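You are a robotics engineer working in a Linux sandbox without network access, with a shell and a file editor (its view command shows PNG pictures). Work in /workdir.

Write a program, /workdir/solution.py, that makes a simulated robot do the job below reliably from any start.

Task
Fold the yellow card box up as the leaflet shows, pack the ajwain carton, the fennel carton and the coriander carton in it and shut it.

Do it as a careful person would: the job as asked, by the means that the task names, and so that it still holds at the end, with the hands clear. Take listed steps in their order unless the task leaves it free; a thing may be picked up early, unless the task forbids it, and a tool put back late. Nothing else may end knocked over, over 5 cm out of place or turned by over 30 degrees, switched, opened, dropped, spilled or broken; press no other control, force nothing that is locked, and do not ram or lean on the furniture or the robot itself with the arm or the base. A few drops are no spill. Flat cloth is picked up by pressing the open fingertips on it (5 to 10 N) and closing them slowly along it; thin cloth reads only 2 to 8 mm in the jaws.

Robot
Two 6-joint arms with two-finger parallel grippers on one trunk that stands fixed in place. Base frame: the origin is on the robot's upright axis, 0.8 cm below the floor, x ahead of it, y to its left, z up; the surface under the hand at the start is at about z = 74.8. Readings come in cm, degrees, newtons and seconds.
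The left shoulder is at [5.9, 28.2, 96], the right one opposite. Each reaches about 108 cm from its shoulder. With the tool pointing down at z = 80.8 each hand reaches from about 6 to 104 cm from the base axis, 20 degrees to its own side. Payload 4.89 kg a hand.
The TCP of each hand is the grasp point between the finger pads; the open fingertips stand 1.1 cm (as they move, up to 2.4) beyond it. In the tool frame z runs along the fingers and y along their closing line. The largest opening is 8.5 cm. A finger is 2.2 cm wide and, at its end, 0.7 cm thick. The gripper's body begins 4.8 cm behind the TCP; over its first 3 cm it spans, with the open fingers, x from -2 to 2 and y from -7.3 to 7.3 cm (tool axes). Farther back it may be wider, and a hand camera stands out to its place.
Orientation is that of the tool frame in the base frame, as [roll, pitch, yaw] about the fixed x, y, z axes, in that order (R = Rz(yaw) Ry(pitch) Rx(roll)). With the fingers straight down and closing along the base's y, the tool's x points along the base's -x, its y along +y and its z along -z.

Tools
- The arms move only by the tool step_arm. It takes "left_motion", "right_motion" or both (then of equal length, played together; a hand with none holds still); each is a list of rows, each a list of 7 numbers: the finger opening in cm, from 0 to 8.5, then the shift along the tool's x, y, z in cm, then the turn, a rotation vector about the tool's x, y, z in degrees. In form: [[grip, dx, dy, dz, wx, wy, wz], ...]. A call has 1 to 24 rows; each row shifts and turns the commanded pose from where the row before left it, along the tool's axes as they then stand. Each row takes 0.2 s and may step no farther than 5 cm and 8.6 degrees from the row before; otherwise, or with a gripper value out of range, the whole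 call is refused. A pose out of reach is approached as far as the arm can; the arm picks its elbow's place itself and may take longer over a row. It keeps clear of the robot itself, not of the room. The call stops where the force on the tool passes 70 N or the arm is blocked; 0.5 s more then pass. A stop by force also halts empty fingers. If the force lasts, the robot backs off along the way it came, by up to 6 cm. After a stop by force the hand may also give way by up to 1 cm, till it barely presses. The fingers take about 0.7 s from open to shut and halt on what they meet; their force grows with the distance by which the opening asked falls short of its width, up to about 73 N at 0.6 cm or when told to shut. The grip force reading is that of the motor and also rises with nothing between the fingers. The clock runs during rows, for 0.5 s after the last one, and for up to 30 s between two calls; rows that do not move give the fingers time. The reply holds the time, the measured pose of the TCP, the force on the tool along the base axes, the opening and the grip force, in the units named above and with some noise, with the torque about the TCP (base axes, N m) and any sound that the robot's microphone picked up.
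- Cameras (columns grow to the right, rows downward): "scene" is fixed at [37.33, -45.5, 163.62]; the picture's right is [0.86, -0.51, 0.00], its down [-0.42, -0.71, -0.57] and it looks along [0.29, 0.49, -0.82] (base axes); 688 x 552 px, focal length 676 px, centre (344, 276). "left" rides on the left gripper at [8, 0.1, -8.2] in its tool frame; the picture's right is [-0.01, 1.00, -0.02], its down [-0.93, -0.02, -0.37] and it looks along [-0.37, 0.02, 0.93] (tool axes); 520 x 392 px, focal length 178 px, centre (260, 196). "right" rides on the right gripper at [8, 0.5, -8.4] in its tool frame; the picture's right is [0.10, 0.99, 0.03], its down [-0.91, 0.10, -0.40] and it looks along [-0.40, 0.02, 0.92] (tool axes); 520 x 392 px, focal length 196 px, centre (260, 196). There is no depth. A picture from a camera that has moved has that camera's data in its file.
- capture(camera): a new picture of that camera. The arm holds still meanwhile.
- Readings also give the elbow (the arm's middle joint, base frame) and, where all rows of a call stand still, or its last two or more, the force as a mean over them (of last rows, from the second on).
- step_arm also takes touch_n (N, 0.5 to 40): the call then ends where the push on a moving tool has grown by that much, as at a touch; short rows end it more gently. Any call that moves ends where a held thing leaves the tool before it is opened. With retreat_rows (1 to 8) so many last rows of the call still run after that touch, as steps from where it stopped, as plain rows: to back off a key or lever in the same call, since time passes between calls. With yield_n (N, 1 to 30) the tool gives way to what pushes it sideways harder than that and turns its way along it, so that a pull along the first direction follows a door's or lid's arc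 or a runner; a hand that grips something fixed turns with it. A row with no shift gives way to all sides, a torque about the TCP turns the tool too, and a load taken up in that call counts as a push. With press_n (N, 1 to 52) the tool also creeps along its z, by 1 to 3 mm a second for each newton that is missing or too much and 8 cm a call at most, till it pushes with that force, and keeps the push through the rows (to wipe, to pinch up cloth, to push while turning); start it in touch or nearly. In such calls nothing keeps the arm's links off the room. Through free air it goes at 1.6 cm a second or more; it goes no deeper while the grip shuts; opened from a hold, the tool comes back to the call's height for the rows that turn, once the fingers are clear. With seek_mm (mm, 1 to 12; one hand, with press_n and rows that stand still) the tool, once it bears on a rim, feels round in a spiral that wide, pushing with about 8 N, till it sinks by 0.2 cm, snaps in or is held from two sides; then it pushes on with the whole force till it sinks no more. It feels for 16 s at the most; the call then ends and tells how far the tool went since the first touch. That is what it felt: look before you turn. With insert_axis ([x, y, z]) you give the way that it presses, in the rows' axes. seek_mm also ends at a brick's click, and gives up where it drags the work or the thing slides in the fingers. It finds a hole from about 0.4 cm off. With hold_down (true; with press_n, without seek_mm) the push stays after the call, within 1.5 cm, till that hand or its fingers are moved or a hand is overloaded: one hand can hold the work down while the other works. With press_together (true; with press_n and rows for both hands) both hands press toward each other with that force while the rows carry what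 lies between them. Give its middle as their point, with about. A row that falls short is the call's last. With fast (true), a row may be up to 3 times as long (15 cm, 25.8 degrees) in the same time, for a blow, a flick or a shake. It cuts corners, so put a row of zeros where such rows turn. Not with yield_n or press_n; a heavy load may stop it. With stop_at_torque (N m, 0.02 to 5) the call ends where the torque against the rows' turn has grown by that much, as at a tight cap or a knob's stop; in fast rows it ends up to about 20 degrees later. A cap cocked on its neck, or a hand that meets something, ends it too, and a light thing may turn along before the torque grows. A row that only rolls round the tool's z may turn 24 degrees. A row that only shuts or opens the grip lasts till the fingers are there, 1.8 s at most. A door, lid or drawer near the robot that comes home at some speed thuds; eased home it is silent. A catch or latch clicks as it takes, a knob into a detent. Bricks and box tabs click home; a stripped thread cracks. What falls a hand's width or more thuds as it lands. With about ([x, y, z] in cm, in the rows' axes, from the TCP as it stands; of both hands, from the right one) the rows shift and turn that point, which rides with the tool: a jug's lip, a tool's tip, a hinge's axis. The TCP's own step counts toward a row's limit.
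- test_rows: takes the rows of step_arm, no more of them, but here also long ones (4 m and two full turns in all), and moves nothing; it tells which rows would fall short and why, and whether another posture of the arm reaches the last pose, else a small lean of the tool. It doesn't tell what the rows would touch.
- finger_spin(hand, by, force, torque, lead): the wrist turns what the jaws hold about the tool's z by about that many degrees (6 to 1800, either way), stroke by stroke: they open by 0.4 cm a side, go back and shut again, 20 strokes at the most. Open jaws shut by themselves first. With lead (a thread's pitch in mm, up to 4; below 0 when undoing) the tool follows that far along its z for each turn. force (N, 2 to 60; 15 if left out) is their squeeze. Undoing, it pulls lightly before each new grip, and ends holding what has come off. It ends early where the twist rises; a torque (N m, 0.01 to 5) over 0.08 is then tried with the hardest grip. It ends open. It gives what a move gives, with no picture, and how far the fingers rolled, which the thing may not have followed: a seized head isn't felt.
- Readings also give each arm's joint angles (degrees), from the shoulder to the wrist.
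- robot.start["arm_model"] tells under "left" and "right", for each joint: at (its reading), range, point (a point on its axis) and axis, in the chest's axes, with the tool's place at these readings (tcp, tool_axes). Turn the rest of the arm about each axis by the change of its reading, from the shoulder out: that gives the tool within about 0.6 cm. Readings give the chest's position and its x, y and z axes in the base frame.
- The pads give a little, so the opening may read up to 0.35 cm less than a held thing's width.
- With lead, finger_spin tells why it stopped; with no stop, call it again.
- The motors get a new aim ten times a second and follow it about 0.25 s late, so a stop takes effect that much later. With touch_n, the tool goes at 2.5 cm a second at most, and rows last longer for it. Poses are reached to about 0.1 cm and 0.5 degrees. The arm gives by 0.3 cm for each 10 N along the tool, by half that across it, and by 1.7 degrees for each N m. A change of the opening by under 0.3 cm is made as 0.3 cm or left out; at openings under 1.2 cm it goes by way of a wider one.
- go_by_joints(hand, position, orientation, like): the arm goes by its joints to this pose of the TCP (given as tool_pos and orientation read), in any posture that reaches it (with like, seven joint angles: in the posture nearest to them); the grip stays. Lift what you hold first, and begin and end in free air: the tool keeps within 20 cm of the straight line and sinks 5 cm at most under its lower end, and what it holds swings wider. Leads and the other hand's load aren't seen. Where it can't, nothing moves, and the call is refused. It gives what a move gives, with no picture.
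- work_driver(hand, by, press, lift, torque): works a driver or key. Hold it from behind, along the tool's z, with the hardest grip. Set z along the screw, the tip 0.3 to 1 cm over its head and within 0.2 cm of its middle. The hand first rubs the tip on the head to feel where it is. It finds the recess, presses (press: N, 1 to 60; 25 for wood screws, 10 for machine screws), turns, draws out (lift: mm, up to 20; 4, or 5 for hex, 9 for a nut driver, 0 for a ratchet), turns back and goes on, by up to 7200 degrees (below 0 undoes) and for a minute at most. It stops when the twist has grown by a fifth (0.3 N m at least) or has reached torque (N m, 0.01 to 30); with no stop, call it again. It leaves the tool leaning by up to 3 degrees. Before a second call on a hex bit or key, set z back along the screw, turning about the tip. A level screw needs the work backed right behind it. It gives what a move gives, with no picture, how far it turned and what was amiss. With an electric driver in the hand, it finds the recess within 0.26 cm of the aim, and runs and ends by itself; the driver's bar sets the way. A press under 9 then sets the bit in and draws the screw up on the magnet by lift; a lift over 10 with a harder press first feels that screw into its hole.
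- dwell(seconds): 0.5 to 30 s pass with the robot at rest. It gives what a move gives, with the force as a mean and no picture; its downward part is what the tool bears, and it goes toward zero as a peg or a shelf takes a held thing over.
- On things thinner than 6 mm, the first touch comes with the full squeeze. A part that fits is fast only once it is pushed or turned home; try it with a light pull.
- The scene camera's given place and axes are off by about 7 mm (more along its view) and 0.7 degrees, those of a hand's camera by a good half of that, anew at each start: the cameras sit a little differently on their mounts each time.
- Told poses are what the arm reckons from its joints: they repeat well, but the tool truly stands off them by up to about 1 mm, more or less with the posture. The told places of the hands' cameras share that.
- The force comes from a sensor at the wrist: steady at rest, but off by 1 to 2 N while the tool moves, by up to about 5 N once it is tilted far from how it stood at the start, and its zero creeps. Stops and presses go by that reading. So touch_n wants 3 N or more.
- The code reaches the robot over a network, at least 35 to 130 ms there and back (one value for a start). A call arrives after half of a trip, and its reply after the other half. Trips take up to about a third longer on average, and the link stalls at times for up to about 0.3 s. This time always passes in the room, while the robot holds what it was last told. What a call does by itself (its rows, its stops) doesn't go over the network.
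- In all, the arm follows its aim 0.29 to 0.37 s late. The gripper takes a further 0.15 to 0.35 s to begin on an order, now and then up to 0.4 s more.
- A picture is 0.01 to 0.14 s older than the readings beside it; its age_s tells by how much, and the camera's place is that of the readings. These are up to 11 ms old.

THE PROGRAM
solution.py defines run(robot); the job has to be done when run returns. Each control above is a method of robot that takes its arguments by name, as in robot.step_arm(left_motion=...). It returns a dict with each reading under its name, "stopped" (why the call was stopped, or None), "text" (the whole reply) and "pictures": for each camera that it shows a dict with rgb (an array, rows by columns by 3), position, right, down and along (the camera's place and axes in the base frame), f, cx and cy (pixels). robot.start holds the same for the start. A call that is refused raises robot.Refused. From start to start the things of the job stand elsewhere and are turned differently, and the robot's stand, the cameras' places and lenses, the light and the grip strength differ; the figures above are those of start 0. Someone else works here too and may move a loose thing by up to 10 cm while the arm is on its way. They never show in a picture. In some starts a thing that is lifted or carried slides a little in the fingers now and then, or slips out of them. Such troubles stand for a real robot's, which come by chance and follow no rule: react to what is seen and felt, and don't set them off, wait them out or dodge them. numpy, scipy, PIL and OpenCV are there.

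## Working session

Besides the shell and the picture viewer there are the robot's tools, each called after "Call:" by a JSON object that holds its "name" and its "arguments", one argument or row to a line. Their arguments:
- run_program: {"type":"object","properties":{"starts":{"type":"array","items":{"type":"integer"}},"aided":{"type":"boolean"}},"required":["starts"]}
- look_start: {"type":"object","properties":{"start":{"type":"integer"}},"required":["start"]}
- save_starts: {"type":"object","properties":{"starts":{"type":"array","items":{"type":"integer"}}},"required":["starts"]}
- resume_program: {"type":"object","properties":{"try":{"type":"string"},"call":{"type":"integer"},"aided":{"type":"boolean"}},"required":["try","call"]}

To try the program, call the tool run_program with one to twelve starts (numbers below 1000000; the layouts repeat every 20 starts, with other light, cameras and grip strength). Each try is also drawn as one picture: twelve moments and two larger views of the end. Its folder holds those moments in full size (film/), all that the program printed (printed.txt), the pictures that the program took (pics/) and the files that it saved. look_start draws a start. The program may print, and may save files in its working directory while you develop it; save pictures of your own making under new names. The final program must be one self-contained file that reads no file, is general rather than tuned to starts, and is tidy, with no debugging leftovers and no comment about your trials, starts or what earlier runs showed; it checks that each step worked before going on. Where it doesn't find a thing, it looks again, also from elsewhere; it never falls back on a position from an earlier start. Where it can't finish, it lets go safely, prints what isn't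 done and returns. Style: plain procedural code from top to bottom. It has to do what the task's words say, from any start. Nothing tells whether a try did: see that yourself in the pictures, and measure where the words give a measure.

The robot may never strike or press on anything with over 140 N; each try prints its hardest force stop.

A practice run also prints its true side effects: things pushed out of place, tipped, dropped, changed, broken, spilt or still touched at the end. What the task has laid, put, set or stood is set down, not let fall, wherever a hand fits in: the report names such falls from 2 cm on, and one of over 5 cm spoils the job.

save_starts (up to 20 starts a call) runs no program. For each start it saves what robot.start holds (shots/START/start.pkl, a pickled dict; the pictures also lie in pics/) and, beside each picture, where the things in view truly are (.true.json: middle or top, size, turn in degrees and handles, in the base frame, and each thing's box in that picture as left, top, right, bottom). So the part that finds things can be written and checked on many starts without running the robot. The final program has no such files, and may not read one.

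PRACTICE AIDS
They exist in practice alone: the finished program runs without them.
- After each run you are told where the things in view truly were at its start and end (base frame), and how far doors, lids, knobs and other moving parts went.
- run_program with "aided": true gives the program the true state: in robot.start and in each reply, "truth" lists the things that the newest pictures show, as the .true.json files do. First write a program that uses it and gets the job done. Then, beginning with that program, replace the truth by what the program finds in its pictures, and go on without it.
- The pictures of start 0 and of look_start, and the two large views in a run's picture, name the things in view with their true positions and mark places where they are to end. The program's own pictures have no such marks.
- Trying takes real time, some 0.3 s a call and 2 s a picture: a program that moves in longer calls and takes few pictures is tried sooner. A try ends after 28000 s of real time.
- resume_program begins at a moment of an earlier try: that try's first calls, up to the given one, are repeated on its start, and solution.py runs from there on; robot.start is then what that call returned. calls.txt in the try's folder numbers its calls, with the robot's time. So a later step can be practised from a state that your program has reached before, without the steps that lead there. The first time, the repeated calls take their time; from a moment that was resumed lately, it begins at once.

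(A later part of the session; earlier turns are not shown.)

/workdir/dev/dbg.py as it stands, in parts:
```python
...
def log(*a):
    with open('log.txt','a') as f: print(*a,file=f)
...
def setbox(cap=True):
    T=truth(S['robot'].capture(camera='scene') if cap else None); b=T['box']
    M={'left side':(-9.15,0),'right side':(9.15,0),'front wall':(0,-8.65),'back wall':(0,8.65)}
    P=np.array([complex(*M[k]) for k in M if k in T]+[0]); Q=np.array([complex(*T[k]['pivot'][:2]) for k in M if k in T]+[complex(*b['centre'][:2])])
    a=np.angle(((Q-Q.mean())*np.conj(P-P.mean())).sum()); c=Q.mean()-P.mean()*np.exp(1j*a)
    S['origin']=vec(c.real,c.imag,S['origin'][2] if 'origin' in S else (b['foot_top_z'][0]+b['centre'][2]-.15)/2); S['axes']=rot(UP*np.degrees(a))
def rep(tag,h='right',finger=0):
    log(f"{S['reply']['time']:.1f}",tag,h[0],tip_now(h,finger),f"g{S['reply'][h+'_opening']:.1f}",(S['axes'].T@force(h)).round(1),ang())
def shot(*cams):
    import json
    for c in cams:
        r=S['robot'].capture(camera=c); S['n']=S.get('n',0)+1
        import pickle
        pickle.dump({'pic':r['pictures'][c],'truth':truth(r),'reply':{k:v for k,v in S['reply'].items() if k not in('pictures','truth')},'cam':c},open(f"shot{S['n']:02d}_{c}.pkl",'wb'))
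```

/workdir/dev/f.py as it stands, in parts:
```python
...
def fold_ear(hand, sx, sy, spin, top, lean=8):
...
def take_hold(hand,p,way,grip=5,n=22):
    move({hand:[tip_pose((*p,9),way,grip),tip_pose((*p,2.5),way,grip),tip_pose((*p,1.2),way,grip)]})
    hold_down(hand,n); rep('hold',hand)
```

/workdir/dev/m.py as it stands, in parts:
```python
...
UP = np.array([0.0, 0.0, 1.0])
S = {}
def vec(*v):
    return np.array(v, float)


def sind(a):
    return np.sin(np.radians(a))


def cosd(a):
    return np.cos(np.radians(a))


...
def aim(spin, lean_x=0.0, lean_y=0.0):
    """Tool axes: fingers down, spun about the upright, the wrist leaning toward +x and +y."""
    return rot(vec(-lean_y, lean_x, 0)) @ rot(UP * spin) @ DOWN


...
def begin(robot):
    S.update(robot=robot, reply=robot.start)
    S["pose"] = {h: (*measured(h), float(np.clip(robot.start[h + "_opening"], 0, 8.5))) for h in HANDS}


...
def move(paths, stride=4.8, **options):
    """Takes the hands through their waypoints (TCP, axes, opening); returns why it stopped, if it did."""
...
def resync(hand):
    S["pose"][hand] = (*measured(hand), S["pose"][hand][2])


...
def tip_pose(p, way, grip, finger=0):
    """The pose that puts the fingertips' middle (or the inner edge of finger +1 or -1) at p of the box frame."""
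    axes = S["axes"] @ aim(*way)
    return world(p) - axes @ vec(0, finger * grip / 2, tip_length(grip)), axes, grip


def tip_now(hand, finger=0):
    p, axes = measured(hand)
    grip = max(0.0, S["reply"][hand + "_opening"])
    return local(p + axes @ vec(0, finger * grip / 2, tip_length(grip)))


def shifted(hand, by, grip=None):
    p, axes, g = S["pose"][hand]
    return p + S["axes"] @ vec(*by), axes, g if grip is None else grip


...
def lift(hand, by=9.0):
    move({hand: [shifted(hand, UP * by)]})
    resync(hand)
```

```bash
/workdir/lg
```

```text
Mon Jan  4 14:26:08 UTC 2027
/workdir/runs/010_start0
46.8 top3 l [6.5  5.49 2.8 ] g4.1 [ 5.6 -1.2  1.4] ls=69 rbe=-2 rfe=-2 rs=136 | [-0.   0.   0.1] -12
48.3 free l [11.07  5.46  3.33] g4.0 [-0.4 -0.6 -0.4] ls=69 rbe=-1 rfe=-1 rs=77 | [-0.   0.   0.1] -12
56.5 top6 l [6.5  5.48 2.77] g4.0 [ 5.  -0.8  1.1] ls=69 rbe=-2 rfe=-2 rs=135 | [-0.   0.   0.1] -12
58.0 free l [11.09  5.44  3.36] g4.0 [-0.3 -0.8 -0.3] ls=69 rbe=-1 rfe=-1 rs=79 | [-0.   0.   0.1] -12
72.3 top12 l [6.43 5.49 2.8 ] g4.0 [ 4.7 -1.6  2.1] ls=69 rbe=-2 rfe=-2 rs=136 | [-0.   0.   0.1] -12
73.8 free l [11.09  5.49  3.34] g4.0 [-0.8 -0.8 -0.3] ls=69 rbe=-1 rfe=-1 rs=80 | [-0.   0.   0.1] -12
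78.7 top0 l [-6.56  5.51  2.79] g4.0 [-4.5  0.6  2.9] lbe=-1 lfe=-1 ls=135 rbe=-1 rfe=-1 rs=80 | [-0.   0.   0.1] -12
80.2 free l [-11.22   5.53   3.35] g4.0 [ 1.   0.6 -0.1] lbe=-1 lfe=-1 ls=72 rbe=-1 rfe=-1 rs=80 | [-0.   0.   0.1] -12
81.8 top0 l [-6.52  5.51  2.84] g4.0 [-4.3  1.   2.9] lbe=-2 lfe=-2 ls=135 rbe=-1 rfe=-1 rs=80 | [-0.   0.   0.1] -12
83.3 free l [-11.2    5.52   3.34] g4.0 [ 0.7  0.4 -0.2] lbe=-1 lfe=-1 ls=74 rbe=-1 rfe=-1 rs=80 | [-0.   0.   0.1] -12
95.6 top10 l [-6.47  5.55  2.83] g4.0 [-3.   0.8  3. ] lbe=-2 lfe=-2 ls=135 rbe=-1 rfe=-1 rs=80 | [0.1 0.  0.1] -12
97.2 free l [-11.21   5.53   3.31] g4.0 [ 1.3  0.2 -0.2] lbe=-1 lfe=-1 ls=79 rbe=-1 rfe=-1 rs=80 | [0.1 0.  0.1] -12
105.3 grip l [-9.55 12.35  2.32] g0.6 [ 0.6 -0.2 -0.4] lbe=-1 lfe=-1 ls=79 rfe=-1 rs=80 | [0.  0.  0.1] -12
107.2 48 l [-6.53 11.03  2.75] g0.6 [-0.2  0.6 -0.5] lbe=46 lfe=-1 ls=81 rfe=-1 rs=80 | [0.  0.  0.1] -12
109.1 96 l [-5.54  7.9   2.88] g0.6 [ 0.5  0.6 -0.3] lbe=94 lfe=-1 ls=81 rfe=-1 rs=80 | [0.  0.  0.1] -12
111.0 140 l [-6.92  5.28  2.67] g0.6 [ 1.1  0.6 -0.8] lbe=137 lfe=-1 ls=79 rbe=-1 rfe=-1 rs=80 | [0.  0.  0.1] -12
114.5 free l [-6.36  9.03  8.64] g3.0 [ 0.6  0.4 -0.1] lbe=69 lfe=-1 ls=78 rbe=-1 rfe=-1 rs=80 | [0.  0.  0.1] -12
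119.0 grip l [ 9.49 12.28  2.32] g0.5 [ 0.2 -0.5 -0.2] lbe=69 lfe=-1 ls=78 rfe=-1 rs=80 | [0.  0.  0.1] -12
120.9 48 l [ 6.57 10.98  2.74] g0.5 [ 0.6 -0.2 -0.1] lbe=69 lfe=-1 ls=78 rbe=46 rfe=-1 rs=82 | [0.  0.  0.1] -12
122.8 96 l [5.51 7.85 2.88] g0.5 [ 0.3  0.2 -0.3] lbe=69 lfe=-1 ls=78 rbe=95 rfe=-1 rs=81 | [0.  0.  0.1] -12
124.7 140 l [6.87 5.17 2.68] g0.5 [-0.5 -0.2  0.4] lbe=69 lfe=-1 ls=78 rbe=138 rfe=-1 rs=79 | [0.  0.  0.1] -12
128.0 free l [6.33 8.99 8.61] g3.0 [ 0.5 -0.5 -0.2] lbe=69 lfe=-1 ls=78 rbe=70 rfe=-1 rs=77 | [0.  0.  0.1] -12
```

```bash
cd /workdir; tail -1 runs/010_start0/calls.txt
cat > dev/e7.py <<'E'
def run(robot):
    begin(robot); setbox()
    lift('right'); resync('left')
    move({'right':[tip_pose((6,-12,10),(90,0,0),4.5)],'left':[tip_pose((0,4,10),(-90,0,32),5)]})
    take_hold('left',(0,2),(-90,0,32),5,30)
    setbox(False)
    fold_ear('right',1,-1,90,142)
    fold_ear('right',-1,-1,-90,142)
    move({'right':[tip_pose((0,-15,9),(0,0,0),7.5)]})
    shot('right','left','scene'); setbox(False)
    hand='right'; grip=7.5; tilt=3.2; length=10.1
    hinge, out = vec(0,-8.65, 0.15), vec(0,-1, 0)
    way = (0, tilt * out[0], tilt * out[1])
    finger = np.sign(aim(*way)[:, 1] @ out)
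    pose = lambda r, z: tip_pose(hinge + out * r + UP * z, way, grip, finger)
    move({hand: [pose(length + 0.6, 8), pose(length + 0.6, 2), pose(length + 0.6, 0.5)]})
    move({hand: [pose(length + 0.6, -0.8)]}, 0.2, touch_n=3); rep('table',hand,finger)
    z = tip_now(hand, finger)[2] - 0.15
    move({hand: [pose(length, z-0.05), pose(length - 0.35, z-0.08)]}, 0.3); rep('edge',hand,finger)
    length = (tip_now(hand, finger) - hinge) @ out
    for a in (2,5,9,13,17,21,25,30,35,40,46,52):
        r=length-np.interp(a,[0,10,25,50],[.35,.4,.55,.6])
        move({hand: [pose(r * cosd(a), z + r * sind(a))]}); rep(a,hand,finger)
    shot('right','left','scene')
    move({hand: [pose(8,9),pose(11,7)]}); rep('off',hand,finger)
E
cat dev/m.py dev/dbg.py dev/f.py dev/e7.py > solution.py
```

```text
56 128.2 s capture
```

Call:
{"name": "resume_program", "arguments": {
  "try": "010_start0",
  "call": 56,
  "aided": true
}}

```text
start 0: the program ran to its end; ended at 181 s after 38 calls; force stops 0; side effects: seed box is still touched; picture: runs/011_start0/film.png
truly, at the start (base frame, cm): yellow card box middle [68.0, 10.9, 74.9], turned -12.0 degrees; ajwain carton middle [63.7, -15.2, 75.9], turned 126.0 degrees; yellow card box inside top [68.0, 11.0, 75.1], turned -12.0 degrees; fennel carton middle [72.9, -29.4, 75.9], turned 29.0 degrees; coriander carton middle [61.8, -26.1, 75.9], turned -106.0 degrees; yellow card box lid middle [72.5, 32.0, 74.9], turned to 0.0 degrees (shut 90.0, open 0.0); yellow card box back wall middle [70.3, 21.7, 74.9], turned to -0.0 degrees (shut 90.0, open 0.0); yellow card box left lid wing middle [62.2, 34.5, 74.9], turned to 0.0 degrees (shut 90.0, open 0.0); yellow card box left back ear middle [59.0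, 24.1, 74.9], turned to 0.0 degrees (shut 90.0, open 0.0); yellow card box lid flap middle [74.6, 41.9, 74.9], turned to 0.0 degrees (shut 90.0, open 0.0); yellow card box right lid wing middle [82.9, 30.1, 74.9], turned to 0.0 degrees (shut 90.0, open 0.0); yellow card box right back ear middle [81.6, 19.2, 74.9], turned to 0.0 degrees (shut 90.0, open 0.0); yellow card box left side middle [56.7, 13.3, 74.9], turned to 0.0 degrees (shut 90.0, open 0.0); yellow card box right side middle [79.3, 8.5, 74.9], turned to 0.0 degrees (shut 90.0, open 0.0); yellow card box front wall middle [65.7, 0.0, 74.9], turned to -0.0 degrees (shut 90.0, open 0.0); yellow card box left front ear middle [54.3, 2.3, 74.9], turned to -0.0 degrees (shut 90.0, open 0.0)
truly, at the end (base frame, cm): yellow card box middle [68.3, 10.9, 74.9], turned -12.0 degrees; ajwain carton middle [63.7, -15.2, 75.9], turned 126.0 degrees; yellow card box inside top [68.3, 11.1, 75.1], turned -12.0 degrees; fennel carton middle [72.9, -29.4, 75.9], turned 29.0 degrees; coriander carton middle [61.8, -26.1, 75.9], turned -106.0 degrees; yellow card box inner wall middle [64.9, -5.1, 76.4], turned to -1.0 degrees (shut 90.0, open 0.0); yellow card box wall top middle [65.4, -2.5, 76.0], turned to -1.3 degrees (shut 90.0, open 0.0); yellow card box back wall middle [70.5, 21.8, 74.9], turned to 0.0 degrees (shut 90.0, open 0.0); yellow card box left back ear middle [63.1, 21.5, 77.8], turned to 69.4 degrees (shut 90.0, open 0.0); yellow card box front wall middle [66.0, 0.1, 75.4], turned to 11.9 degrees (shut 90.0, open 0.0); yellow card box right back ear middle [77.3, 18.5, 77.9], turned to 69.7 degrees (shut 90.0, open 0.0); yellow card box left side middle [58.8, 12.9, 77.3], turned to 77.2 degrees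 (shut 90.0, open 0.0); yellow card box right side middle [77.8, 8.9, 77.3], turned to 75.9 degrees (shut 90.0, open 0.0); yellow card box left front ear middle [59.5, 3.2, 77.9], turned to 70.0 degrees (shut 90.0, open 0.0); yellow card box right front ear middle [73.3, 0.4, 77.9], turned to 70.4 degrees (shut 90.0, open 0.0); yellow card box lid middle [72.7, 32.1, 74.9], turned to -0.0 degrees (shut 90.0, open 0.0)
truly, parts that move: yellow card box lid turns from 90 (shut) to 0 (open) degrees: 0 at the start, 0 to 0 on the way, -0 at the end; yellow card box back wall turns from 90 (shut) to 0 (open) degrees: -0 at the start, -0 to -0 on the way, 0 at the end; yellow card box left lid wing turns from 90 (shut) to 0 (open) degrees: 0 at the start, 0 to 0 on the way, 0 at the end; yellow card box left back ear turns from 90 (shut) to 0 (open) degrees: 0 at the start, -2.1 to 137.1 on the way, 69.4 at the end; yellow card box lid flap turns from 90 (shut) to 0 (open) degrees: 0 at the start, 0 to 0 on the way, 0 at the end; yellow card box right lid wing turns from 90 (shut) to 0 (open) degrees: 0 at the start, 0 to 0 on the way, 0 at the end; yellow card box right back ear turns from 90 (shut) to 0 (open) degrees: 0 at the start, -2.4 to 137.6 on the way, 69.7 at the end; yellow card box left side turns from 90 (shut) to 0 (open) degrees: 0 at the start, 0 to 135.4 on the way, 77.2 at the end
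```

```bash
/workdir/lg
```

```text
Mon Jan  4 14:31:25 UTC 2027
/workdir/runs/011_start0
136.5 hold l [-0.02  1.91  0.85] g5.1 [-0.8 -0.4 10.4] lbe=69 lfe=-1 ls=78 rbe=70 rfe=-1 rs=77 | [ 0.1 -0.1  0.1] -12
139.7 grip r [  9.47 -12.36   2.33] g0.6 [ 0.6  0.2 -1.2] lbe=69 lfe=-1 ls=78 rbe=70 rfe=2 rs=78 | [ 0.  -0.   0.1] -12
141.6 48 r [  6.57 -11.     2.78] g0.6 [ 1.  -0.6 -1.2] lbe=69 lfe=-1 ls=78 rbe=70 rfe=45 rs=82 | [ 0.  -0.   0.1] -12
143.5 96 r [ 5.55 -7.94  2.92] g0.6 [ 1.  -0.7 -0.8] lbe=69 lfe=-1 ls=78 rbe=70 rfe=94 rs=81 | [ 0.  -0.   0.1] -12
145.4 142 r [ 7.04 -5.2   2.64] g0.6 [-0.1 -0.  -1. ] lbe=69 lfe=-1 ls=78 rbe=70 rfe=139 rs=77 | [ 0.  -0.   0.1] -12
148.7 free r [ 6.41 -9.05  8.67] g3.0 [ 0.8  0.3 -2.2] lbe=69 lfe=-1 ls=78 rbe=70 rfe=70 rs=76 | [ 0.  -0.   0.1] -12
153.2 grip r [ -9.44 -12.34   2.21] g0.6 [0.1 0.4 0. ] lbe=69 lfe=2 ls=78 rbe=70 rfe=70 rs=76 | [ 0.  -0.   0.1] -12
155.1 48 r [ -6.45 -10.97   2.67] g0.6 [-1.  -0.   0.4] lbe=69 lfe=47 ls=82 rbe=70 rfe=70 rs=76 | [ 0.  -0.   0.1] -12
157.0 96 r [-5.46 -7.89  2.8 ] g0.6 [-0.1 -0.2  0.8] lbe=69 lfe=94 ls=81 rbe=70 rfe=70 rs=76 | [ 0.  -0.   0.1] -12
158.9 142 r [-6.98 -5.16  2.61] g0.6 [0.3 0.6 0.4] lbe=69 lfe=138 ls=78 rbe=70 rfe=70 rs=76 | [ 0.  -0.   0.1] -12
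162.2 free r [-6.35 -9.06  8.52] g3.0 [-0.8  0.3 -0.6] lbe=69 lfe=70 ls=78 rbe=70 rfe=70 rs=76 | [ 0.  -0.   0.1] -12
167.2 table r [  0.03 -19.41   0.12] g7.6 [-0.6  1.7  1.8] lbe=69 lfe=70 ls=78 rbe=70 rfe=70 rs=76 | [-0.  -0.   0.1] -12
168.9 edge r [  0.02 -18.67   0.08] g7.6 [-2.3 -6.8  1. ] lbe=69 lfe=70 ls=78 rbe=70 rfe=70 rs=76 | [-0.   0.1  0.1] -12
169.8 2 r [  0.04 -18.64   0.39] g7.6 [ 0.1 -7.8  0.1] fw=1 lbe=69 lfe=70 ls=78 rbe=70 rfe=70 rs=76 | [-0.   0.1  0.1] -12
170.7 5 r [  0.04 -18.6    0.89] g7.6 [ 1.7 -7.  -0.2] fw=2 iw=2 lbe=69 lfe=70 ls=78 rbe=70 rfe=70 rs=76 wt=2 | [-0.   0.1  0.1] -12
171.6 9 r [  0.04 -18.45   1.66] g7.6 [ 0.8 -7.9 -0.1] fw=4 iw=5 lbe=69 lfe=70 ls=78 rbe=70 rfe=70 rs=76 wt=5 | [-0.   0.1  0.1] -12
172.5 13 r [  0.06 -18.31   2.28] g7.6 [ 0.2 -7.   0. ] fw=6 iw=6 lbe=69 lfe=70 ls=78 rbe=70 rfe=70 rs=76 wt=7 | [-0.   0.1  0.1] -12
173.4 17 r [  0.03 -18.06   2.9 ] g7.6 [ 1.7 -6.5  0.2] fw=8 iw=9 lbe=69 lfe=70 ls=78 rbe=70 rfe=70 rs=76 wt=9 | [-0.   0.1  0.1] -12
174.3 21 r [  0.04 -17.8    3.52] g7.6 [ 2.4 -7.5  0.6] fw=10 iw=11 lbe=69 lfe=70 ls=78 rbe=70 rfe=70 rs=76 wt=11 | [0.1 0.1 0.1] -12
175.2 25 r [  0.05 -17.48   4.13] g7.6 [ 1.9 -7.1  0.8] fw=12 iw=12 lbe=69 lfe=70 ls=78 rbe=70 rfe=70 rs=76 wt=13 | [0.1 0.1 0.1] -12
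176.1 30 r [  0.05 -17.06   4.91] g7.6 [ 2.8 -5.4  0.4] fw=16 iw=12 lbe=69 lfe=70 ls=78 rbe=70 rfe=70 rs=76 wt=14 | [0.1 0.1 0.1] -12
177.0 35 r [  0.05 -16.61   5.64] g7.6 [ 1.5 -4.6  0.8] fw=21 iw=13 lbe=69 lfe=70 ls=78 rbe=70 rfe=70 rs=76 wt=14 | [0.1 0.1 0.1] -12
177.9 40 r [  0.02 -16.1    6.29] g7.6 [ 0.8 -4.8  1.2] fw=26 iw=13 lbe=69 lfe=70 ls=78 rbe=70 rfe=70 rs=76 wt=14 | [0.1 0.1 0.1] -12
178.8 46 r [  0.04 -15.4    7.06] g7.6 [ 1.9 -5.9  2.9] fw=32 iw=13 lbe=69 lfe=70 ls=78 rbe=70 rfe=70 rs=76 wt=14 | [0.1 0.1 0.1] -12
179.7 52 r [  0.04 -14.66   7.73] g7.6 [ 0.5 -5.5  3.2] fw=37 iw=13 lbe=69 lfe=70 ls=77 rbe=70 rfe=70 rs=76 wt=14 | [0.1 0.1 0.1] -12
181.0 off r [ -0.02 -19.6    7.15] g7.6 [ 0.6  1.1 -0.2] fw=12 iw=-1 lbe=69 lfe=70 ls=77 rbe=70 rfe=70 rs=76 wt=-1 | [0.1 0.1 0.1] -12
```

```bash
cd /workdir; tail -1 runs/011_start0/calls.txt; cat > dev/e8.py <<'E'
def run(robot):
    begin(robot); setbox()
    hand='right'; way=(0,0,0)
    pose=lambda y,z,g=4.4: tip_pose((0,y,z),way,g,1)
    # outer pad first
    po=lambda r,z: tip_pose((0,-8.65-r,z+.15),(0,0,-12),4.4,-1)
    move({hand:[po(11.3,7),po(11.3,3),po(11,0.8),po(10.3,0.8)]+[po(10.1*cosd(a)-.3,10.1*sind(a)-1.2) for a in range(15,95,8)]+[po(-.7,8.9)]}); rep('up',hand,-1)
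    shot('left')
    move({hand:[po(10.1*cosd(a),10.1*sind(a)-1.2) for a in (75,60,45,35)]+[po(10,5),po(10,9),pose(-18,9),pose(-18,6),pose(-17.5,5.6)]}); rep('re',hand,1)
    move({hand:[pose(-8.65-10.1*cosd(a)-.6,10.1*sind(a)-0.9) for a in range(42,95,8)]}); rep('up',hand,1)
    for c in (15,30,45,60,75,90):
        move({hand:[pose(-8.3+3.9*sind(c)-.5*cosd(c)-.6,4.95+4.1*cosd(c)+.15*sind(c))]}); rep(c,hand,1)
    shot('left','right')
    for d,s,g in((3.0,.7,4.1),(3,1.4,4.1),(2.7,2.1,3.7),(2.3,2.6,3.3),(1.9,3,2.8),(1.4,3.3,2.3),(1,3.4,1.9),(.6,3.4,1.5),(.25,3.4,1.1),(.0,3.4,.7)):
        move({hand:[pose(-7.95+d,5.1-s,g)]}); rep(f"{d} {S['reply']['right_finger_force']}",hand,1)
        log([l for l in S['reply']['text'].split('\n') if not l.startswith(('left','right','chest','time'))])
    shot('left','right')
    move({hand:[shifted(hand,(0,0,0),4),shifted(hand,(0,0,7),4)]}); rep('off')
    shot('left','right','scene')
E
cat dev/m.py dev/dbg.py dev/f.py dev/e8.py > solution.py
```

```text
94 181.0 s step_arm
```

Call:
{"name": "resume_program", "arguments": {
  "try": "011_start0",
  "call": 94,
  "aided": true
}}

```text
start 0: the program ran to its end; ended at 213 s after 29 calls; force stops 0; side effects: seed box is still touched; picture: runs/012_start0/film.png
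truly, at the start (base frame, cm): yellow card box middle [68.0, 10.9, 74.9], turned -12.0 degrees; ajwain carton middle [63.7, -15.2, 75.9], turned 126.0 degrees; yellow card box inside top [68.0, 11.0, 75.1], turned -12.0 degrees; fennel carton middle [72.9, -29.4, 75.9], turned 29.0 degrees; coriander carton middle [61.8, -26.1, 75.9], turned -106.0 degrees; yellow card box lid middle [72.5, 32.0, 74.9], turned to 0.0 degrees (shut 90.0, open 0.0); yellow card box back wall middle [70.3, 21.7, 74.9], turned to -0.0 degrees (shut 90.0, open 0.0); yellow card box left lid wing middle [62.2, 34.5, 74.9], turned to 0.0 degrees (shut 90.0, open 0.0); yellow card box left back ear middle [59.0, 24.1, 74.9], turned to 0.0 degrees (shut 90.0, open 0.0); yellow card box lid flap middle [74.6, 41.9, 74.9], turned to 0.0 degrees (shut 90.0, open 0.0); yellow card box right lid wing middle [82.9, 30.1, 74.9], turned to 0.0 degrees (shut 90.0, open 0.0); yellow card box right back ear middle [81.6, 19.2, 74.9], turned to 0.0 degrees (shut 90.0, open 0.0); yellow card box left side middle [56.7, 13.3, 74.9], turned to 0.0 degrees (shut 90.0, open 0.0); yellow card box right side middle [79.3, 8.5, 74.9], turned to 0.0 degrees (shut 90.0, open 0.0); yellow card box front wall middle [65.7, 0.0, 74.9], turned to -0.0 degrees (shut 90.0, open 0.0); yellow card box left front ear middle [54.3, 2.3, 74.9], turned to -0.0 degrees (shut 90.0, open 0.0)
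truly, at the end (base frame, cm): yellow card box middle [68.3, 10.9, 74.9], turned -12.0 degrees; ajwain carton middle [63.7, -15.2, 75.9], turned 126.0 degrees; yellow card box inside top [68.4, 11.1, 75.1], turned -12.0 degrees; fennel carton middle [72.9, -29.4, 75.9], turned 29.0 degrees; coriander carton middle [61.8, -26.1, 75.9], turned -106.0 degrees; yellow card box inner wall middle [66.1, 0.3, 81.7], turned to 31.5 degrees (shut 90.0, open 0.0); yellow card box wall top middle [65.9, -0.4, 79.1], turned to 25.3 degrees (shut 90.0, open 0.0); yellow card box back wall middle [70.6, 21.8, 74.9], turned to 0.0 degrees (shut 90.0, open 0.0); yellow card box front wall middle [66.2, 1.0, 76.9], turned to 53.2 degrees (shut 90.0, open 0.0); yellow card box left back ear middle [63.1, 21.5, 77.9], turned to 69.4 degrees (shut 90.0, open 0.0); yellow card box right back ear middle [77.4, 18.5, 77.9], turned to 69.6 degrees (shut 90.0, open 0.0); yellow card box left side middle [58.8, 12.9, 77.3], turned to 75.6 degrees (shut 90.0, open 0.0); yellow card box right side middle [77.9, 8.9, 77.3], turned to 75.6 degrees (shut 90.0, open 0.0); yellow card box right front ear middle [73.3, 0.7, 78.0], turned to 77.0 degrees (shut 90.0, open 0.0); yellow card box left front ear middle [59.6, 3.6, 78.0], turned to 77.0 degrees (shut 90.0, open 0.0); yellow card box lid middle [72.8, 32.1, 74.9], turned to -0.0 degrees (shut 90.0, open 0.0)
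truly, parts that move: yellow card box lid turns from 90 (shut) to 0 (open) degrees: 0 at the start, 0 to 0 on the way, -0 at the end; yellow card box back wall turns from 90 (shut) to 0 (open) degrees: -0 at the start, -0 to -0 on the way, 0 at the end; yellow card box left lid wing turns from 90 (shut) to 0 (open) degrees: 0 at the start, 0 to 0 on the way, 0 at the end; yellow card box left back ear turns from 90 (shut) to 0 (open) degrees: 0 at the start, 0 to 69.4 on the way, 69.4 at the end; yellow card box lid flap turns from 90 (shut) to 0 (open) degrees: 0 at the start, 0 to 0 on the way, 0 at the end; yellow card box right lid wing turns from 90 (shut) to 0 (open) degrees: 0 at the start, 0 to 0 on the way, 0 at the end; yellow card box right back ear turns from 90 (shut) to 0 (open) degrees: 0 at the start, 0 to 69.7 on the way, 69.6 at the end; yellow card box left side turns from 90 (shut) to 0 (open) degrees: 0 at the start, 0 to 81.5 on the way, 75.6 at the end
```

```bash
/workdir/lg | grep -v '^\[\]' | sed 's/[lr]be=[0-9]* //g'
```

```text
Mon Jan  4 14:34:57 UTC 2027
/workdir/runs/012_start0
185.0 up r [-0.01 -8.1   9.02] g4.5 [ 0.7 -0.5  1.4] fw=88 iw=7 lfe=89 ls=72 rfe=89 rs=72 wt=8 | [0.  0.  0.1] -12
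187.7 re r [ -0.01 -17.53   5.56] g4.5 [-0.2  0.7 -0.6] fw=41 iw=1 lfe=70 ls=72 rfe=70 rs=72 wt=1 | [0.  0.  0.1] -12
189.8 up r [ 0.06 -9.35  9.15] g4.5 [ 1.  -1.5 -0.7] fw=89 iw=5 lfe=90 ls=72 rfe=90 rs=72 wt=5 | [0.  0.  0.1] -12
190.7 15 r [-0.   -8.47  8.98] g4.5 [ 1.3 -1.2  0.8] fw=92 iw=7 lfe=94 ls=72 rfe=94 rs=72 wt=8 | [0.  0.  0.1] -12
191.6 30 r [-0.01 -7.47  8.6 ] g4.5 [-0.6 -2.   1.4] fw=95 iw=10 lfe=106 ls=72 rfe=106 rs=72 wt=12 | [0.  0.  0.1] -12
192.5 45 r [-0.   -6.57  8.11] g4.5 [-0.8 -1.6  4.1] fw=96 iw=13 lfe=110 ls=71 rfe=110 rs=72 wt=18 | [0.  0.  0.1] -12
193.4 60 r [ 0.05 -5.78  7.35] g4.5 [-0.9 -0.8  4.6] fw=96 iw=14 lfe=110 ls=71 rfe=110 rs=71 wt=32 | [0.  0.  0.1] -12
194.3 75 r [ 0.09 -5.23  6.47] g4.5 [0.7 0.1 5.9] fw=96 iw=13 lfe=114 ls=72 rfe=114 rs=72 wt=41 | [0.  0.  0.1] -12
195.2 90 r [ 0.07 -4.88  5.57] g4.6 [-0.1  1.2  7.5] fw=96 iw=13 lfe=117 ls=74 rfe=116 rs=75 wt=49 | [0.  0.  0.1] -12
196.9 3.0 0.7 r [ 0.08 -4.85  4.72] g4.2 [0.4 1.3 5.7] fw=95 iw=11 lfe=114 ls=75 rfe=114 rs=75 wt=49 | [0.  0.  0.1] -12
197.8 3 1.0 r [ 0.05 -4.83  4.03] g4.3 [0.8 0.7 5.1] fw=95 iw=10 lfe=112 ls=76 rfe=112 rs=76 wt=49 | [0.  0.  0.1] -12
199.5 2.7 50.2 r [ 0.04 -5.23  3.82] g4.3 [-3.7 -7.4 17.3] fw=92 iw=14 lfe=105 ls=76 rfe=105 rs=76 wt=46 | [0.  0.  0.1] -12
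200.4 2.3 49.9 r [ 0.04 -5.33  3.82] g4.2 [-4.2 -6.7 25. ] fw=90 iw=15 lfe=104 ls=76 rfe=104 rs=76 wt=46 | [0.  0.  0.1] -12
201.3 1.9 48.9 r [ 0.06 -5.39  3.82] g4.2 [-4.7 -5.3 32.9] fw=90 iw=16 lfe=102 ls=76 rfe=102 rs=76 wt=46 | [0.  0.  0.1] -12
202.2 1.4 47.4 r [ 0.06 -5.54  3.82] g4.2 [-7.1 -3.4 38.9] fw=88 iw=18 lfe=100 ls=76 rfe=100 rs=76 wt=46 | [0.  0.  0.1] -12
203.1 1 46.6 r [ 0.06 -5.75  3.8 ] g4.2 [-6.4 -2.9 39. ] fw=85 iw=21 lfe=96 ls=76 rfe=96 rs=76 wt=46 | [0.  0.  0.1] -12
204.0 0.6 40.1 r [ 0.05 -6.11  3.75] g4.1 [-7.3 -6.3 38.6] fw=82 iw=39 lfe=89 ls=76 rfe=89 rs=76 wt=32 | [0.  0.  0.1] -12
204.9 0.25 37.2 r [ 0.07 -6.39  3.73] g4.1 [-6.9 -8.4 39.3] fw=80 iw=45 lfe=86 ls=76 rfe=86 rs=76 wt=30 | [0.  0.  0.1] -12
209.8 0.0 42.8 r [ 0.09 -6.52  3.7 ] g4.0 [ -8.5 -10.3  37.7] fw=79 iw=60 lfe=86 ls=76 rfe=86 rs=76 wt=16 | [0.  0.  0.1] -12
213.1 off r [ 0.01 -8.35  8.82] g4.0 [-0.1  0.3 -0.8] fw=53 iw=32 lfe=77 ls=76 rfe=77 rs=76 wt=25 | [0.  0.  0.1] -12
```

```bash
cd /workdir; cat > sh.py <<'E'
import sys,glob,pickle,cv2,numpy as np
d=glob.glob(f'runs/{int(sys.argv[1]):03d}*')[0]
ims=[]
for n in sys.argv[2:]:
    f=glob.glob(f'{d}/shot{int(n):02d}_*.pkl')[0]
    im=pickle.load(open(f,'rb'))['pic']['rgb'][:,:,::-1]
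    im=cv2.resize(im,(650,490),interpolation=cv2.INTER_CUBIC); cv2.putText(im,n,(5,20),0,.7,(0,0,255),2); ims.append(im)
k=min(3,len(ims)) if len(ims)!=4 else 2
while len(ims)%k: ims.append(ims[0]*0)
cv2.imwrite('v/a.png',np.vstack([np.hstack(ims[i:i+k]) for i in range(0,len(ims),k)]))
E
python3 sh.py 12 1 2 3 4 5 7
```

```text
(no output)
```

View /workdir/v/a.png

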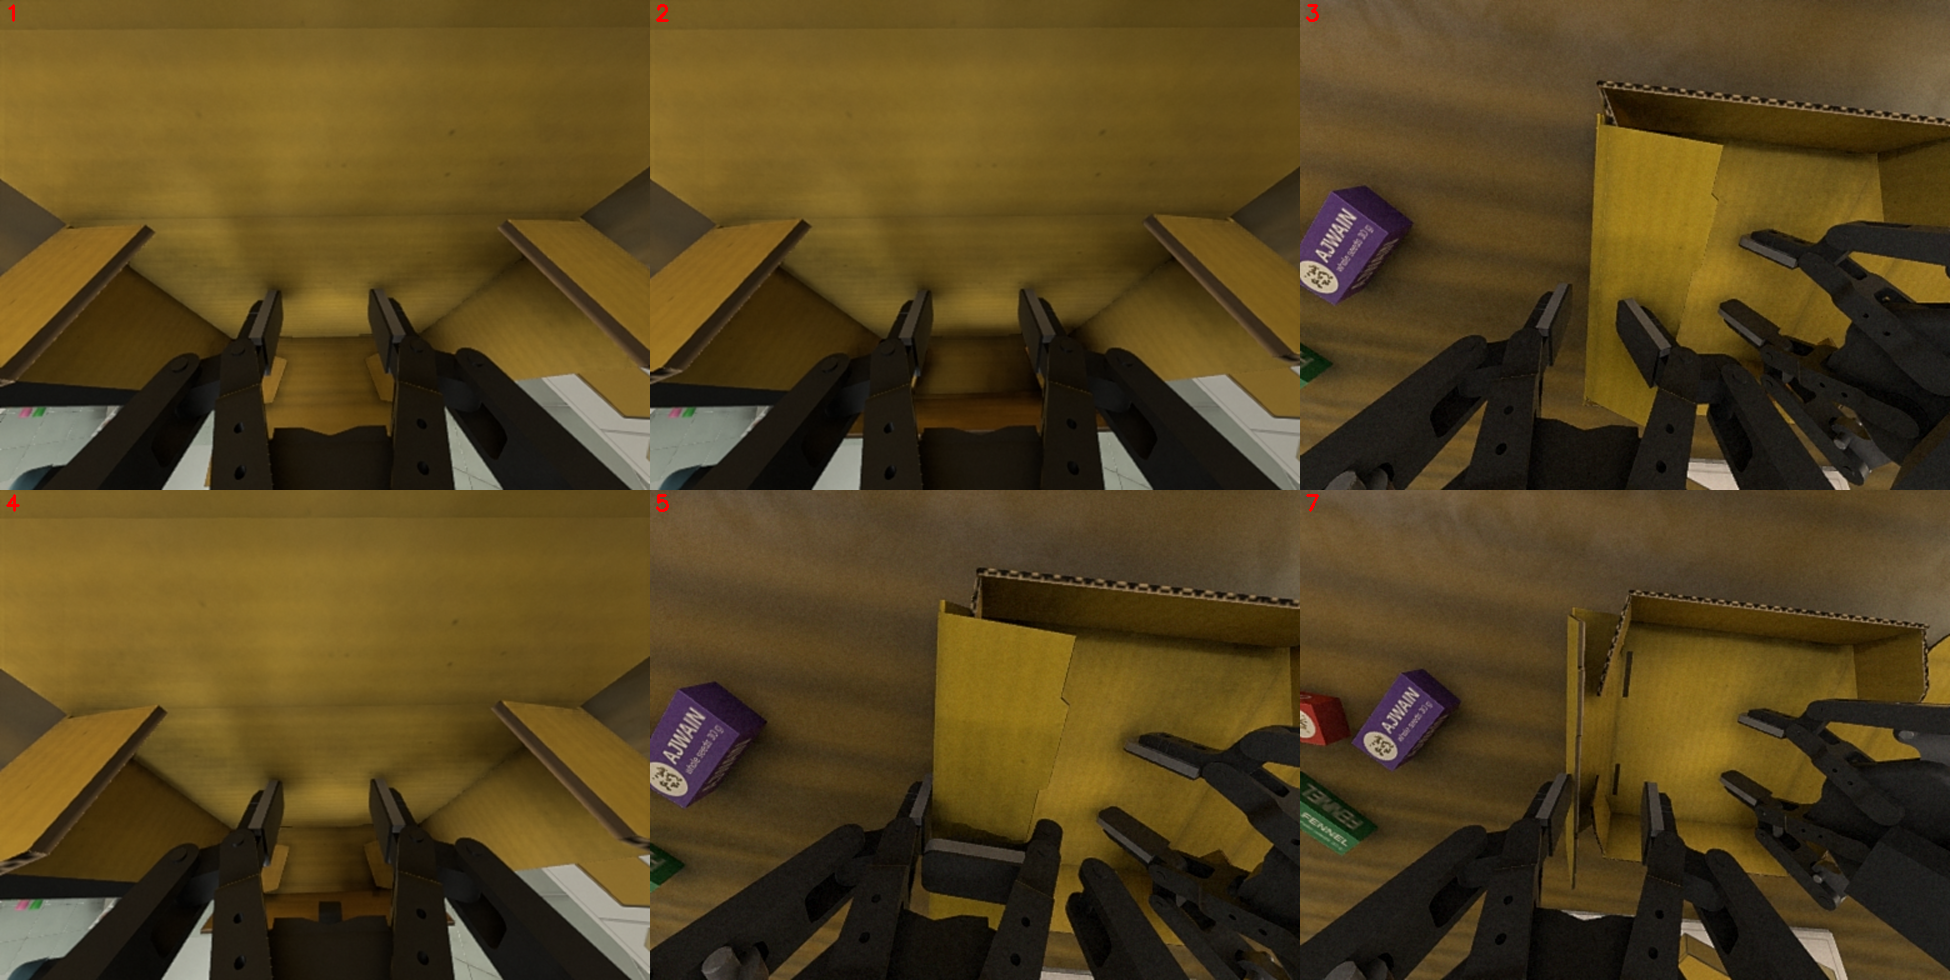

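```bash
cd /workdir
cat > dev/e8.py <<'E'
def sounds():
    s=[l for l in S['reply']['text'].split('\n') if not l.startswith(('left','right','chest','time'))]
    if s: log(s)
def run(robot):
    begin(robot); setbox()
    hand='right'
    po=lambda y,z,t=-12: tip_pose((0,y,z),(0,0,t),5.5,-1)
    up=[po(-8.65-10.1*cosd(a)+.3,10.1*sind(a)-1.05) for a in range(15,95,8)]
    move({hand:[po(-20,7),po(-20,3),po(-19.6,0.95),po(-19,0.95)]+up}); rep('up',hand,-1)
    for c in (20,40,60,75,90,100):
        move({hand:[po(-8.4+4.1*sind(c)-.15*cosd(c),4.95+4.1*cosd(c)+.15*sind(c),-12-c/5)]}); rep(c,hand,-1)
    shot('right')
    move({hand:[po(-6,8,-35),po(-10,9,-40),po(-15,7,-45),po(-17,3.5,-55)]}); rep('free',hand,-1)
    def two(L,U):
        L,U=vec(*L),vec(*U); d=U-L
        return tip_pose((0,*(L+U)/2),(0,0,-np.degrees(np.arctan2(d[1],d[0]))),float(np.linalg.norm(d)))
    def upper(fw,phi,d):
        wt=min(phi-fw,92); dr=lambda a:vec(-cosd(a),sind(a))
        return vec(-8.65,.15)+4.8*dr(fw)+.7*dr(fw+wt)+d*dr(phi)+.15*dr(phi-90)
    L=vec(-8.9,2.0); D=upper(88,150,2.7)-L
    for fw,phi,d in((40,85,3.4),(50,95,3.3),(62,112,3.1),(75,130,2.9),(88,150,2.7)):
        U=upper(fw,phi,d); move({hand:[two(U-D,U)]}); rep(phi,hand,1)
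    for phi in (165,180,190,200,212,225,238,250,260,270):
        move({hand:[two(L+[.1*(phi>240),0],upper(88+2*(phi>240),phi,np.interp(phi,[150,270],[2.7,3])))]}); rep(f"{phi} {S['reply']['right_finger_force']}",hand,1); sounds()
        if phi in(190,225): shot('right')
    for g in(.7,.3):
        move({hand:[shifted(hand,(0,0,0),g)]}); rep(f"{S['reply']['right_finger_force']}",hand,1); sounds()
    shot('right')
    move({hand:[shifted(hand,(0,0,0),4),shifted(hand,(0,0,7),4)]}); rep('off')
    shot('left','right','scene')
E
cat dev/m.py dev/dbg.py dev/f.py dev/e8.py > solution.py
```

```text
(no output)
```

Call:
{"name": "resume_program", "arguments": {
  "try": "011_start0",
  "call": 94,
  "aided": true
}}

```text
start 0: the program ran to its end; ended at 217 s after 34 calls; force stops 0; side effects: seed box is still touched; picture: runs/013_start0/film.png
truly, at the start (base frame, cm): yellow card box middle [68.0, 10.9, 74.9], turned -12.0 degrees; ajwain carton middle [63.7, -15.2, 75.9], turned 126.0 degrees; yellow card box inside top [68.0, 11.0, 75.1], turned -12.0 degrees; fennel carton middle [72.9, -29.4, 75.9], turned 29.0 degrees; coriander carton middle [61.8, -26.1, 75.9], turned -106.0 degrees; yellow card box lid middle [72.5, 32.0, 74.9], turned to 0.0 degrees (shut 90.0, open 0.0); yellow card box back wall middle [70.3, 21.7, 74.9], turned to -0.0 degrees (shut 90.0, open 0.0); yellow card box left lid wing middle [62.2, 34.5, 74.9], turned to 0.0 degrees (shut 90.0, open 0.0); yellow card box left back ear middle [59.0, 24.1, 74.9], turned to 0.0 degrees (shut 90.0, open 0.0); yellow card box lid flap middle [74.6, 41.9, 74.9], turned to 0.0 degrees (shut 90.0, open 0.0); yellow card box right lid wing middle [82.9, 30.1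, 74.9], turned to 0.0 degrees (shut 90.0, open 0.0); yellow card box right back ear middle [81.6, 19.2, 74.9], turned to 0.0 degrees (shut 90.0, open 0.0); yellow card box left side middle [56.7, 13.3, 74.9], turned to 0.0 degrees (shut 90.0, open 0.0); yellow card box right side middle [79.3, 8.5, 74.9], turned to 0.0 degrees (shut 90.0, open 0.0); yellow card box front wall middle [65.7, 0.0, 74.9], turned to -0.0 degrees (shut 90.0, open 0.0); yellow card box left front ear middle [54.3, 2.3, 74.9], turned to -0.0 degrees (shut 90.0, open 0.0)
truly, at the end (base frame, cm): yellow card box middle [68.3, 10.9, 74.9], turned -12.0 degrees; ajwain carton middle [63.7, -15.2, 75.9], turned 126.0 degrees; yellow card box inside top [68.4, 11.1, 75.1], turned -12.0 degrees; fennel carton middle [72.9, -29.4, 75.9], turned 29.0 degrees; coriander carton middle [61.8, -26.1, 75.9], turned -106.0 degrees; yellow card box inner wall middle [66.3, 1.2, 81.4], turned to 20.9 degrees (shut 90.0, open 0.0); yellow card box back wall middle [70.6, 21.8, 74.9], turned to 0.0 degrees (shut 90.0, open 0.0); yellow card box left back ear middle [63.3, 21.5, 77.7], turned to 69.3 degrees (shut 90.0, open 0.0); yellow card box right back ear middle [77.2, 18.5, 77.7], turned to 69.6 degrees (shut 90.0, open 0.0); yellow card box left side middle [59.0, 12.9, 77.3], turned to 79.7 degrees (shut 90.0, open 0.0); yellow card box right side middle [77.7, 8.9, 77.3], turned to 80.1 degrees (shut 90.0, open 0.0); yellow card box wall top middle [66.0, -0.2, 79.1], turned to 51.4 degrees (shut 90.0, open 0.0); yellow card box front wall middle [66.2, 1.0, 76.9], turned to 53.9 degrees (shut 90.0, open 0.0); yellow card box right front ear middle [73.1, 0.9, 77.8], turned to 80.4 degrees (shut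 90.0, open 0.0); yellow card box left front ear middle [59.9, 3.7, 77.8], turned to 80.1 degrees (shut 90.0, open 0.0); yellow card box lid middle [72.8, 32.1, 74.9], turned to -0.0 degrees (shut 90.0, open 0.0)
truly, parts that move: yellow card box lid turns from 90 (shut) to 0 (open) degrees: 0 at the start, 0 to 0 on the way, -0 at the end; yellow card box back wall turns from 90 (shut) to 0 (open) degrees: -0 at the start, -0 to -0 on the way, 0 at the end; yellow card box left lid wing turns from 90 (shut) to 0 (open) degrees: 0 at the start, 0 to 0 on the way, 0 at the end; yellow card box left back ear turns from 90 (shut) to 0 (open) degrees: 0 at the start, 0 to 69.4 on the way, 69.3 at the end; yellow card box lid flap turns from 90 (shut) to 0 (open) degrees: 0 at the start, 0 to 0 on the way, 0 at the end; yellow card box right lid wing turns from 90 (shut) to 0 (open) degrees: 0 at the start, 0 to 0 on the way, 0 at the end; yellow card box right back ear turns from 90 (shut) to 0 (open) degrees: 0 at the start, 0 to 69.7 on the way, 69.6 at the end; yellow card box left side turns from 90 (shut) to 0 (open) degrees: 0 at the start, 0 to 91.6 on the way, 79.7 at the end
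```

```bash
/workdir/lg | sed 's/[lr]be=[0-9]* //g'
```

```text
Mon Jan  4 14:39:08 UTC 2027
/workdir/runs/013_start0
184.8 up r [ 0.02 -9.03  9.04] g5.6 [ 1.2 -0.7  1.4] fw=82 iw=7 lfe=87 ls=72 rfe=87 rs=72 wt=8 | [0.  0.  0.1] -12
185.7 20 r [ 0.04 -7.36  8.85] g5.6 [ 1.8 -1.2  1. ] fw=92 iw=7 lfe=96 ls=72 rfe=96 rs=72 wt=8 | [0.  0.  0.1] -12
186.5 40 r [ 0.05 -6.03  8.41] g5.6 [ 1.  -0.2  5.3] fw=96 iw=12 lfe=110 ls=72 rfe=110 rs=72 wt=15 | [0.  0.  0.1] -12
187.4 60 r [ 0.06 -5.1   7.26] g5.6 [0.5 0.8 5.1] fw=96 iw=14 lfe=111 ls=72 rfe=111 rs=72 wt=36 | [0.  0.  0.1] -12
188.3 75 r [ 0.06 -4.78  6.45] g5.6 [ 2.1 -2.2  8.1] fw=98 iw=14 lfe=120 ls=73 rfe=120 rs=73 wt=45 | [0.  0.  0.1] -12
189.2 90 r [ 0.12 -4.65  5.41] g5.6 [ 1.8 -0.7  5.9] fw=99 iw=13 lfe=128 ls=72 rfe=130 rs=73 wt=51 | [0.  0.  0.1] -12
190.3 100 r [ 0.1  -4.68  4.52] g5.7 [ 3.3 -0.   5.1] fw=99 iw=13 lfe=131 ls=72 rfe=131 rs=72 wt=52 | [0.  0.  0.1] -12
192.3 free r [  0.06 -17.08   3.48] g5.6 [1.7 6.  1.8] fw=54 iw=1 lfe=74 ls=71 rfe=75 rs=72 wt=24 | [0.  0.  0.1] -12
193.2 85 r [ -0.04 -12.92   7.2 ] g5.5 [3.1 5.7 1.5] fw=54 iw=1 lfe=74 ls=71 rfe=75 rs=72 wt=24 | [0.  0.  0.1] -12
194.1 95 r [  0.05 -11.62   7.73] g5.5 [2.9 4.5 0.9] fw=61 iw=1 lfe=78 ls=71 rfe=78 rs=72 wt=24 | [0.  0.  0.1] -12
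195.0 112 r [ 0.03 -9.74  7.93] g5.6 [2.5 4.4 1.2] fw=74 iw=1 lfe=83 ls=71 rfe=84 rs=72 wt=26 | [0.  0.  0.1] -12
195.9 130 r [ 0.01 -7.84  7.6 ] g5.6 [3.8 4.1 2.3] fw=86 iw=3 lfe=90 ls=71 rfe=90 rs=72 wt=30 | [0.  0.  0.1] -12
196.8 150 r [-0.   -6.1   6.85] g5.6 [3.  3.  4.1] fw=95 iw=6 lfe=108 ls=73 rfe=108 rs=74 wt=40 | [0.  0.  0.1] -12
197.9 165 3.0 r [ 0.   -5.7   6.35] g5.3 [1.8 2.4 8. ] fw=96 iw=10 lfe=114 ls=75 rfe=114 rs=75 wt=49 | [0.  0.  0.1] -12
199.0 180 6.4 r [-0.01 -5.54  5.91] g4.8 [-0.9 -1.4 16.6] fw=95 iw=13 lfe=118 ls=78 rfe=118 rs=78 wt=55 | [0.  0.  0.1] -12
200.6 190 7.2 r [ 0.   -5.49  5.73] g4.6 [-2.4 -1.9 21.7] fw=95 iw=14 lfe=120 ls=79 rfe=120 rs=79 wt=59 | [0.  0.  0.1] -12
202.2 200 8.7 r [ 0.01 -5.51  5.61] g4.2 [-3.2 -0.7 27.4] fw=95 iw=14 lfe=121 ls=80 rfe=122 rs=80 wt=61 | [0.  0.  0.1] -12
203.7 212 10.0 r [ 0.02 -5.52  5.54] g3.8 [-4.2 -0.1 34.9] fw=94 iw=14 lfe=122 ls=81 rfe=122 rs=81 wt=63 | [0.  0.  0.1] -12
205.2 225 12.3 r [-0.01 -5.56  5.42] g3.3 [-7.6  2.7 43.6] fw=94 iw=15 lfe=123 ls=82 rfe=123 rs=82 wt=65 | [0.  0.  0.1] -12
206.8 238 38.0 r [ 0.01 -5.66  5.33] g2.8 [-10.9   8.2  51. ] fw=93 iw=34 lfe=122 ls=83 rfe=123 rs=83 wt=54 | [0.  0.  0.1] -12
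208.4 250 56.7 r [ 0.01 -5.82  5.24] g2.6 [-10.9   3.2  54.6] fw=93 iw=55 lfe=120 ls=83 rfe=121 rs=83 wt=38 | [0.  0.  0.1] -12
209.3 260 41.5 r [ 0.06 -6.02  5.26] g2.2 [-10.9  10.1  58.9] fw=93 iw=57 lfe=120 ls=84 rfe=121 rs=84 wt=38 | [0.  0.  0.1] -12
210.8 270 3.9 r [ 0.11 -7.18  4.93] g0.9 [-7.3  7.1 56.5] fw=86 lfe=115 ls=92 rfe=118 rs=92 wt=96 | [0.  0.  0.1] -12
STOP stopped in row 1 (right hand): the held thing left the tool; the commanded pose is now the measured one
212.5 0.1 r [ 0.16 -7.04  5.11] g1.2 [-6.8  5.3 56.5] fw=84 iw=18 lfe=101 ls=89 rfe=107 rs=90 wt=84 | [0.  0.  0.1] -12
['stopped in row 1 (right hand): the held thing left the tool; the commanded pose is now the measured one']
214.4 62.8 r [ 0.17 -7.62  5.21] g0.0 [-2.2 -2.   6.2] fw=89 iw=20 lfe=96 ls=88 rfe=100 rs=88 wt=78 | [0.  0.  0.1] -12
217.0 off r [ 0.22 -7.71 11.99] g4.0 [-0.5 -0.2 -1.3] fw=54 iw=21 lfe=80 ls=80 rfe=80 rs=80 wt=51 | [0.  0.  0.1] -12
```

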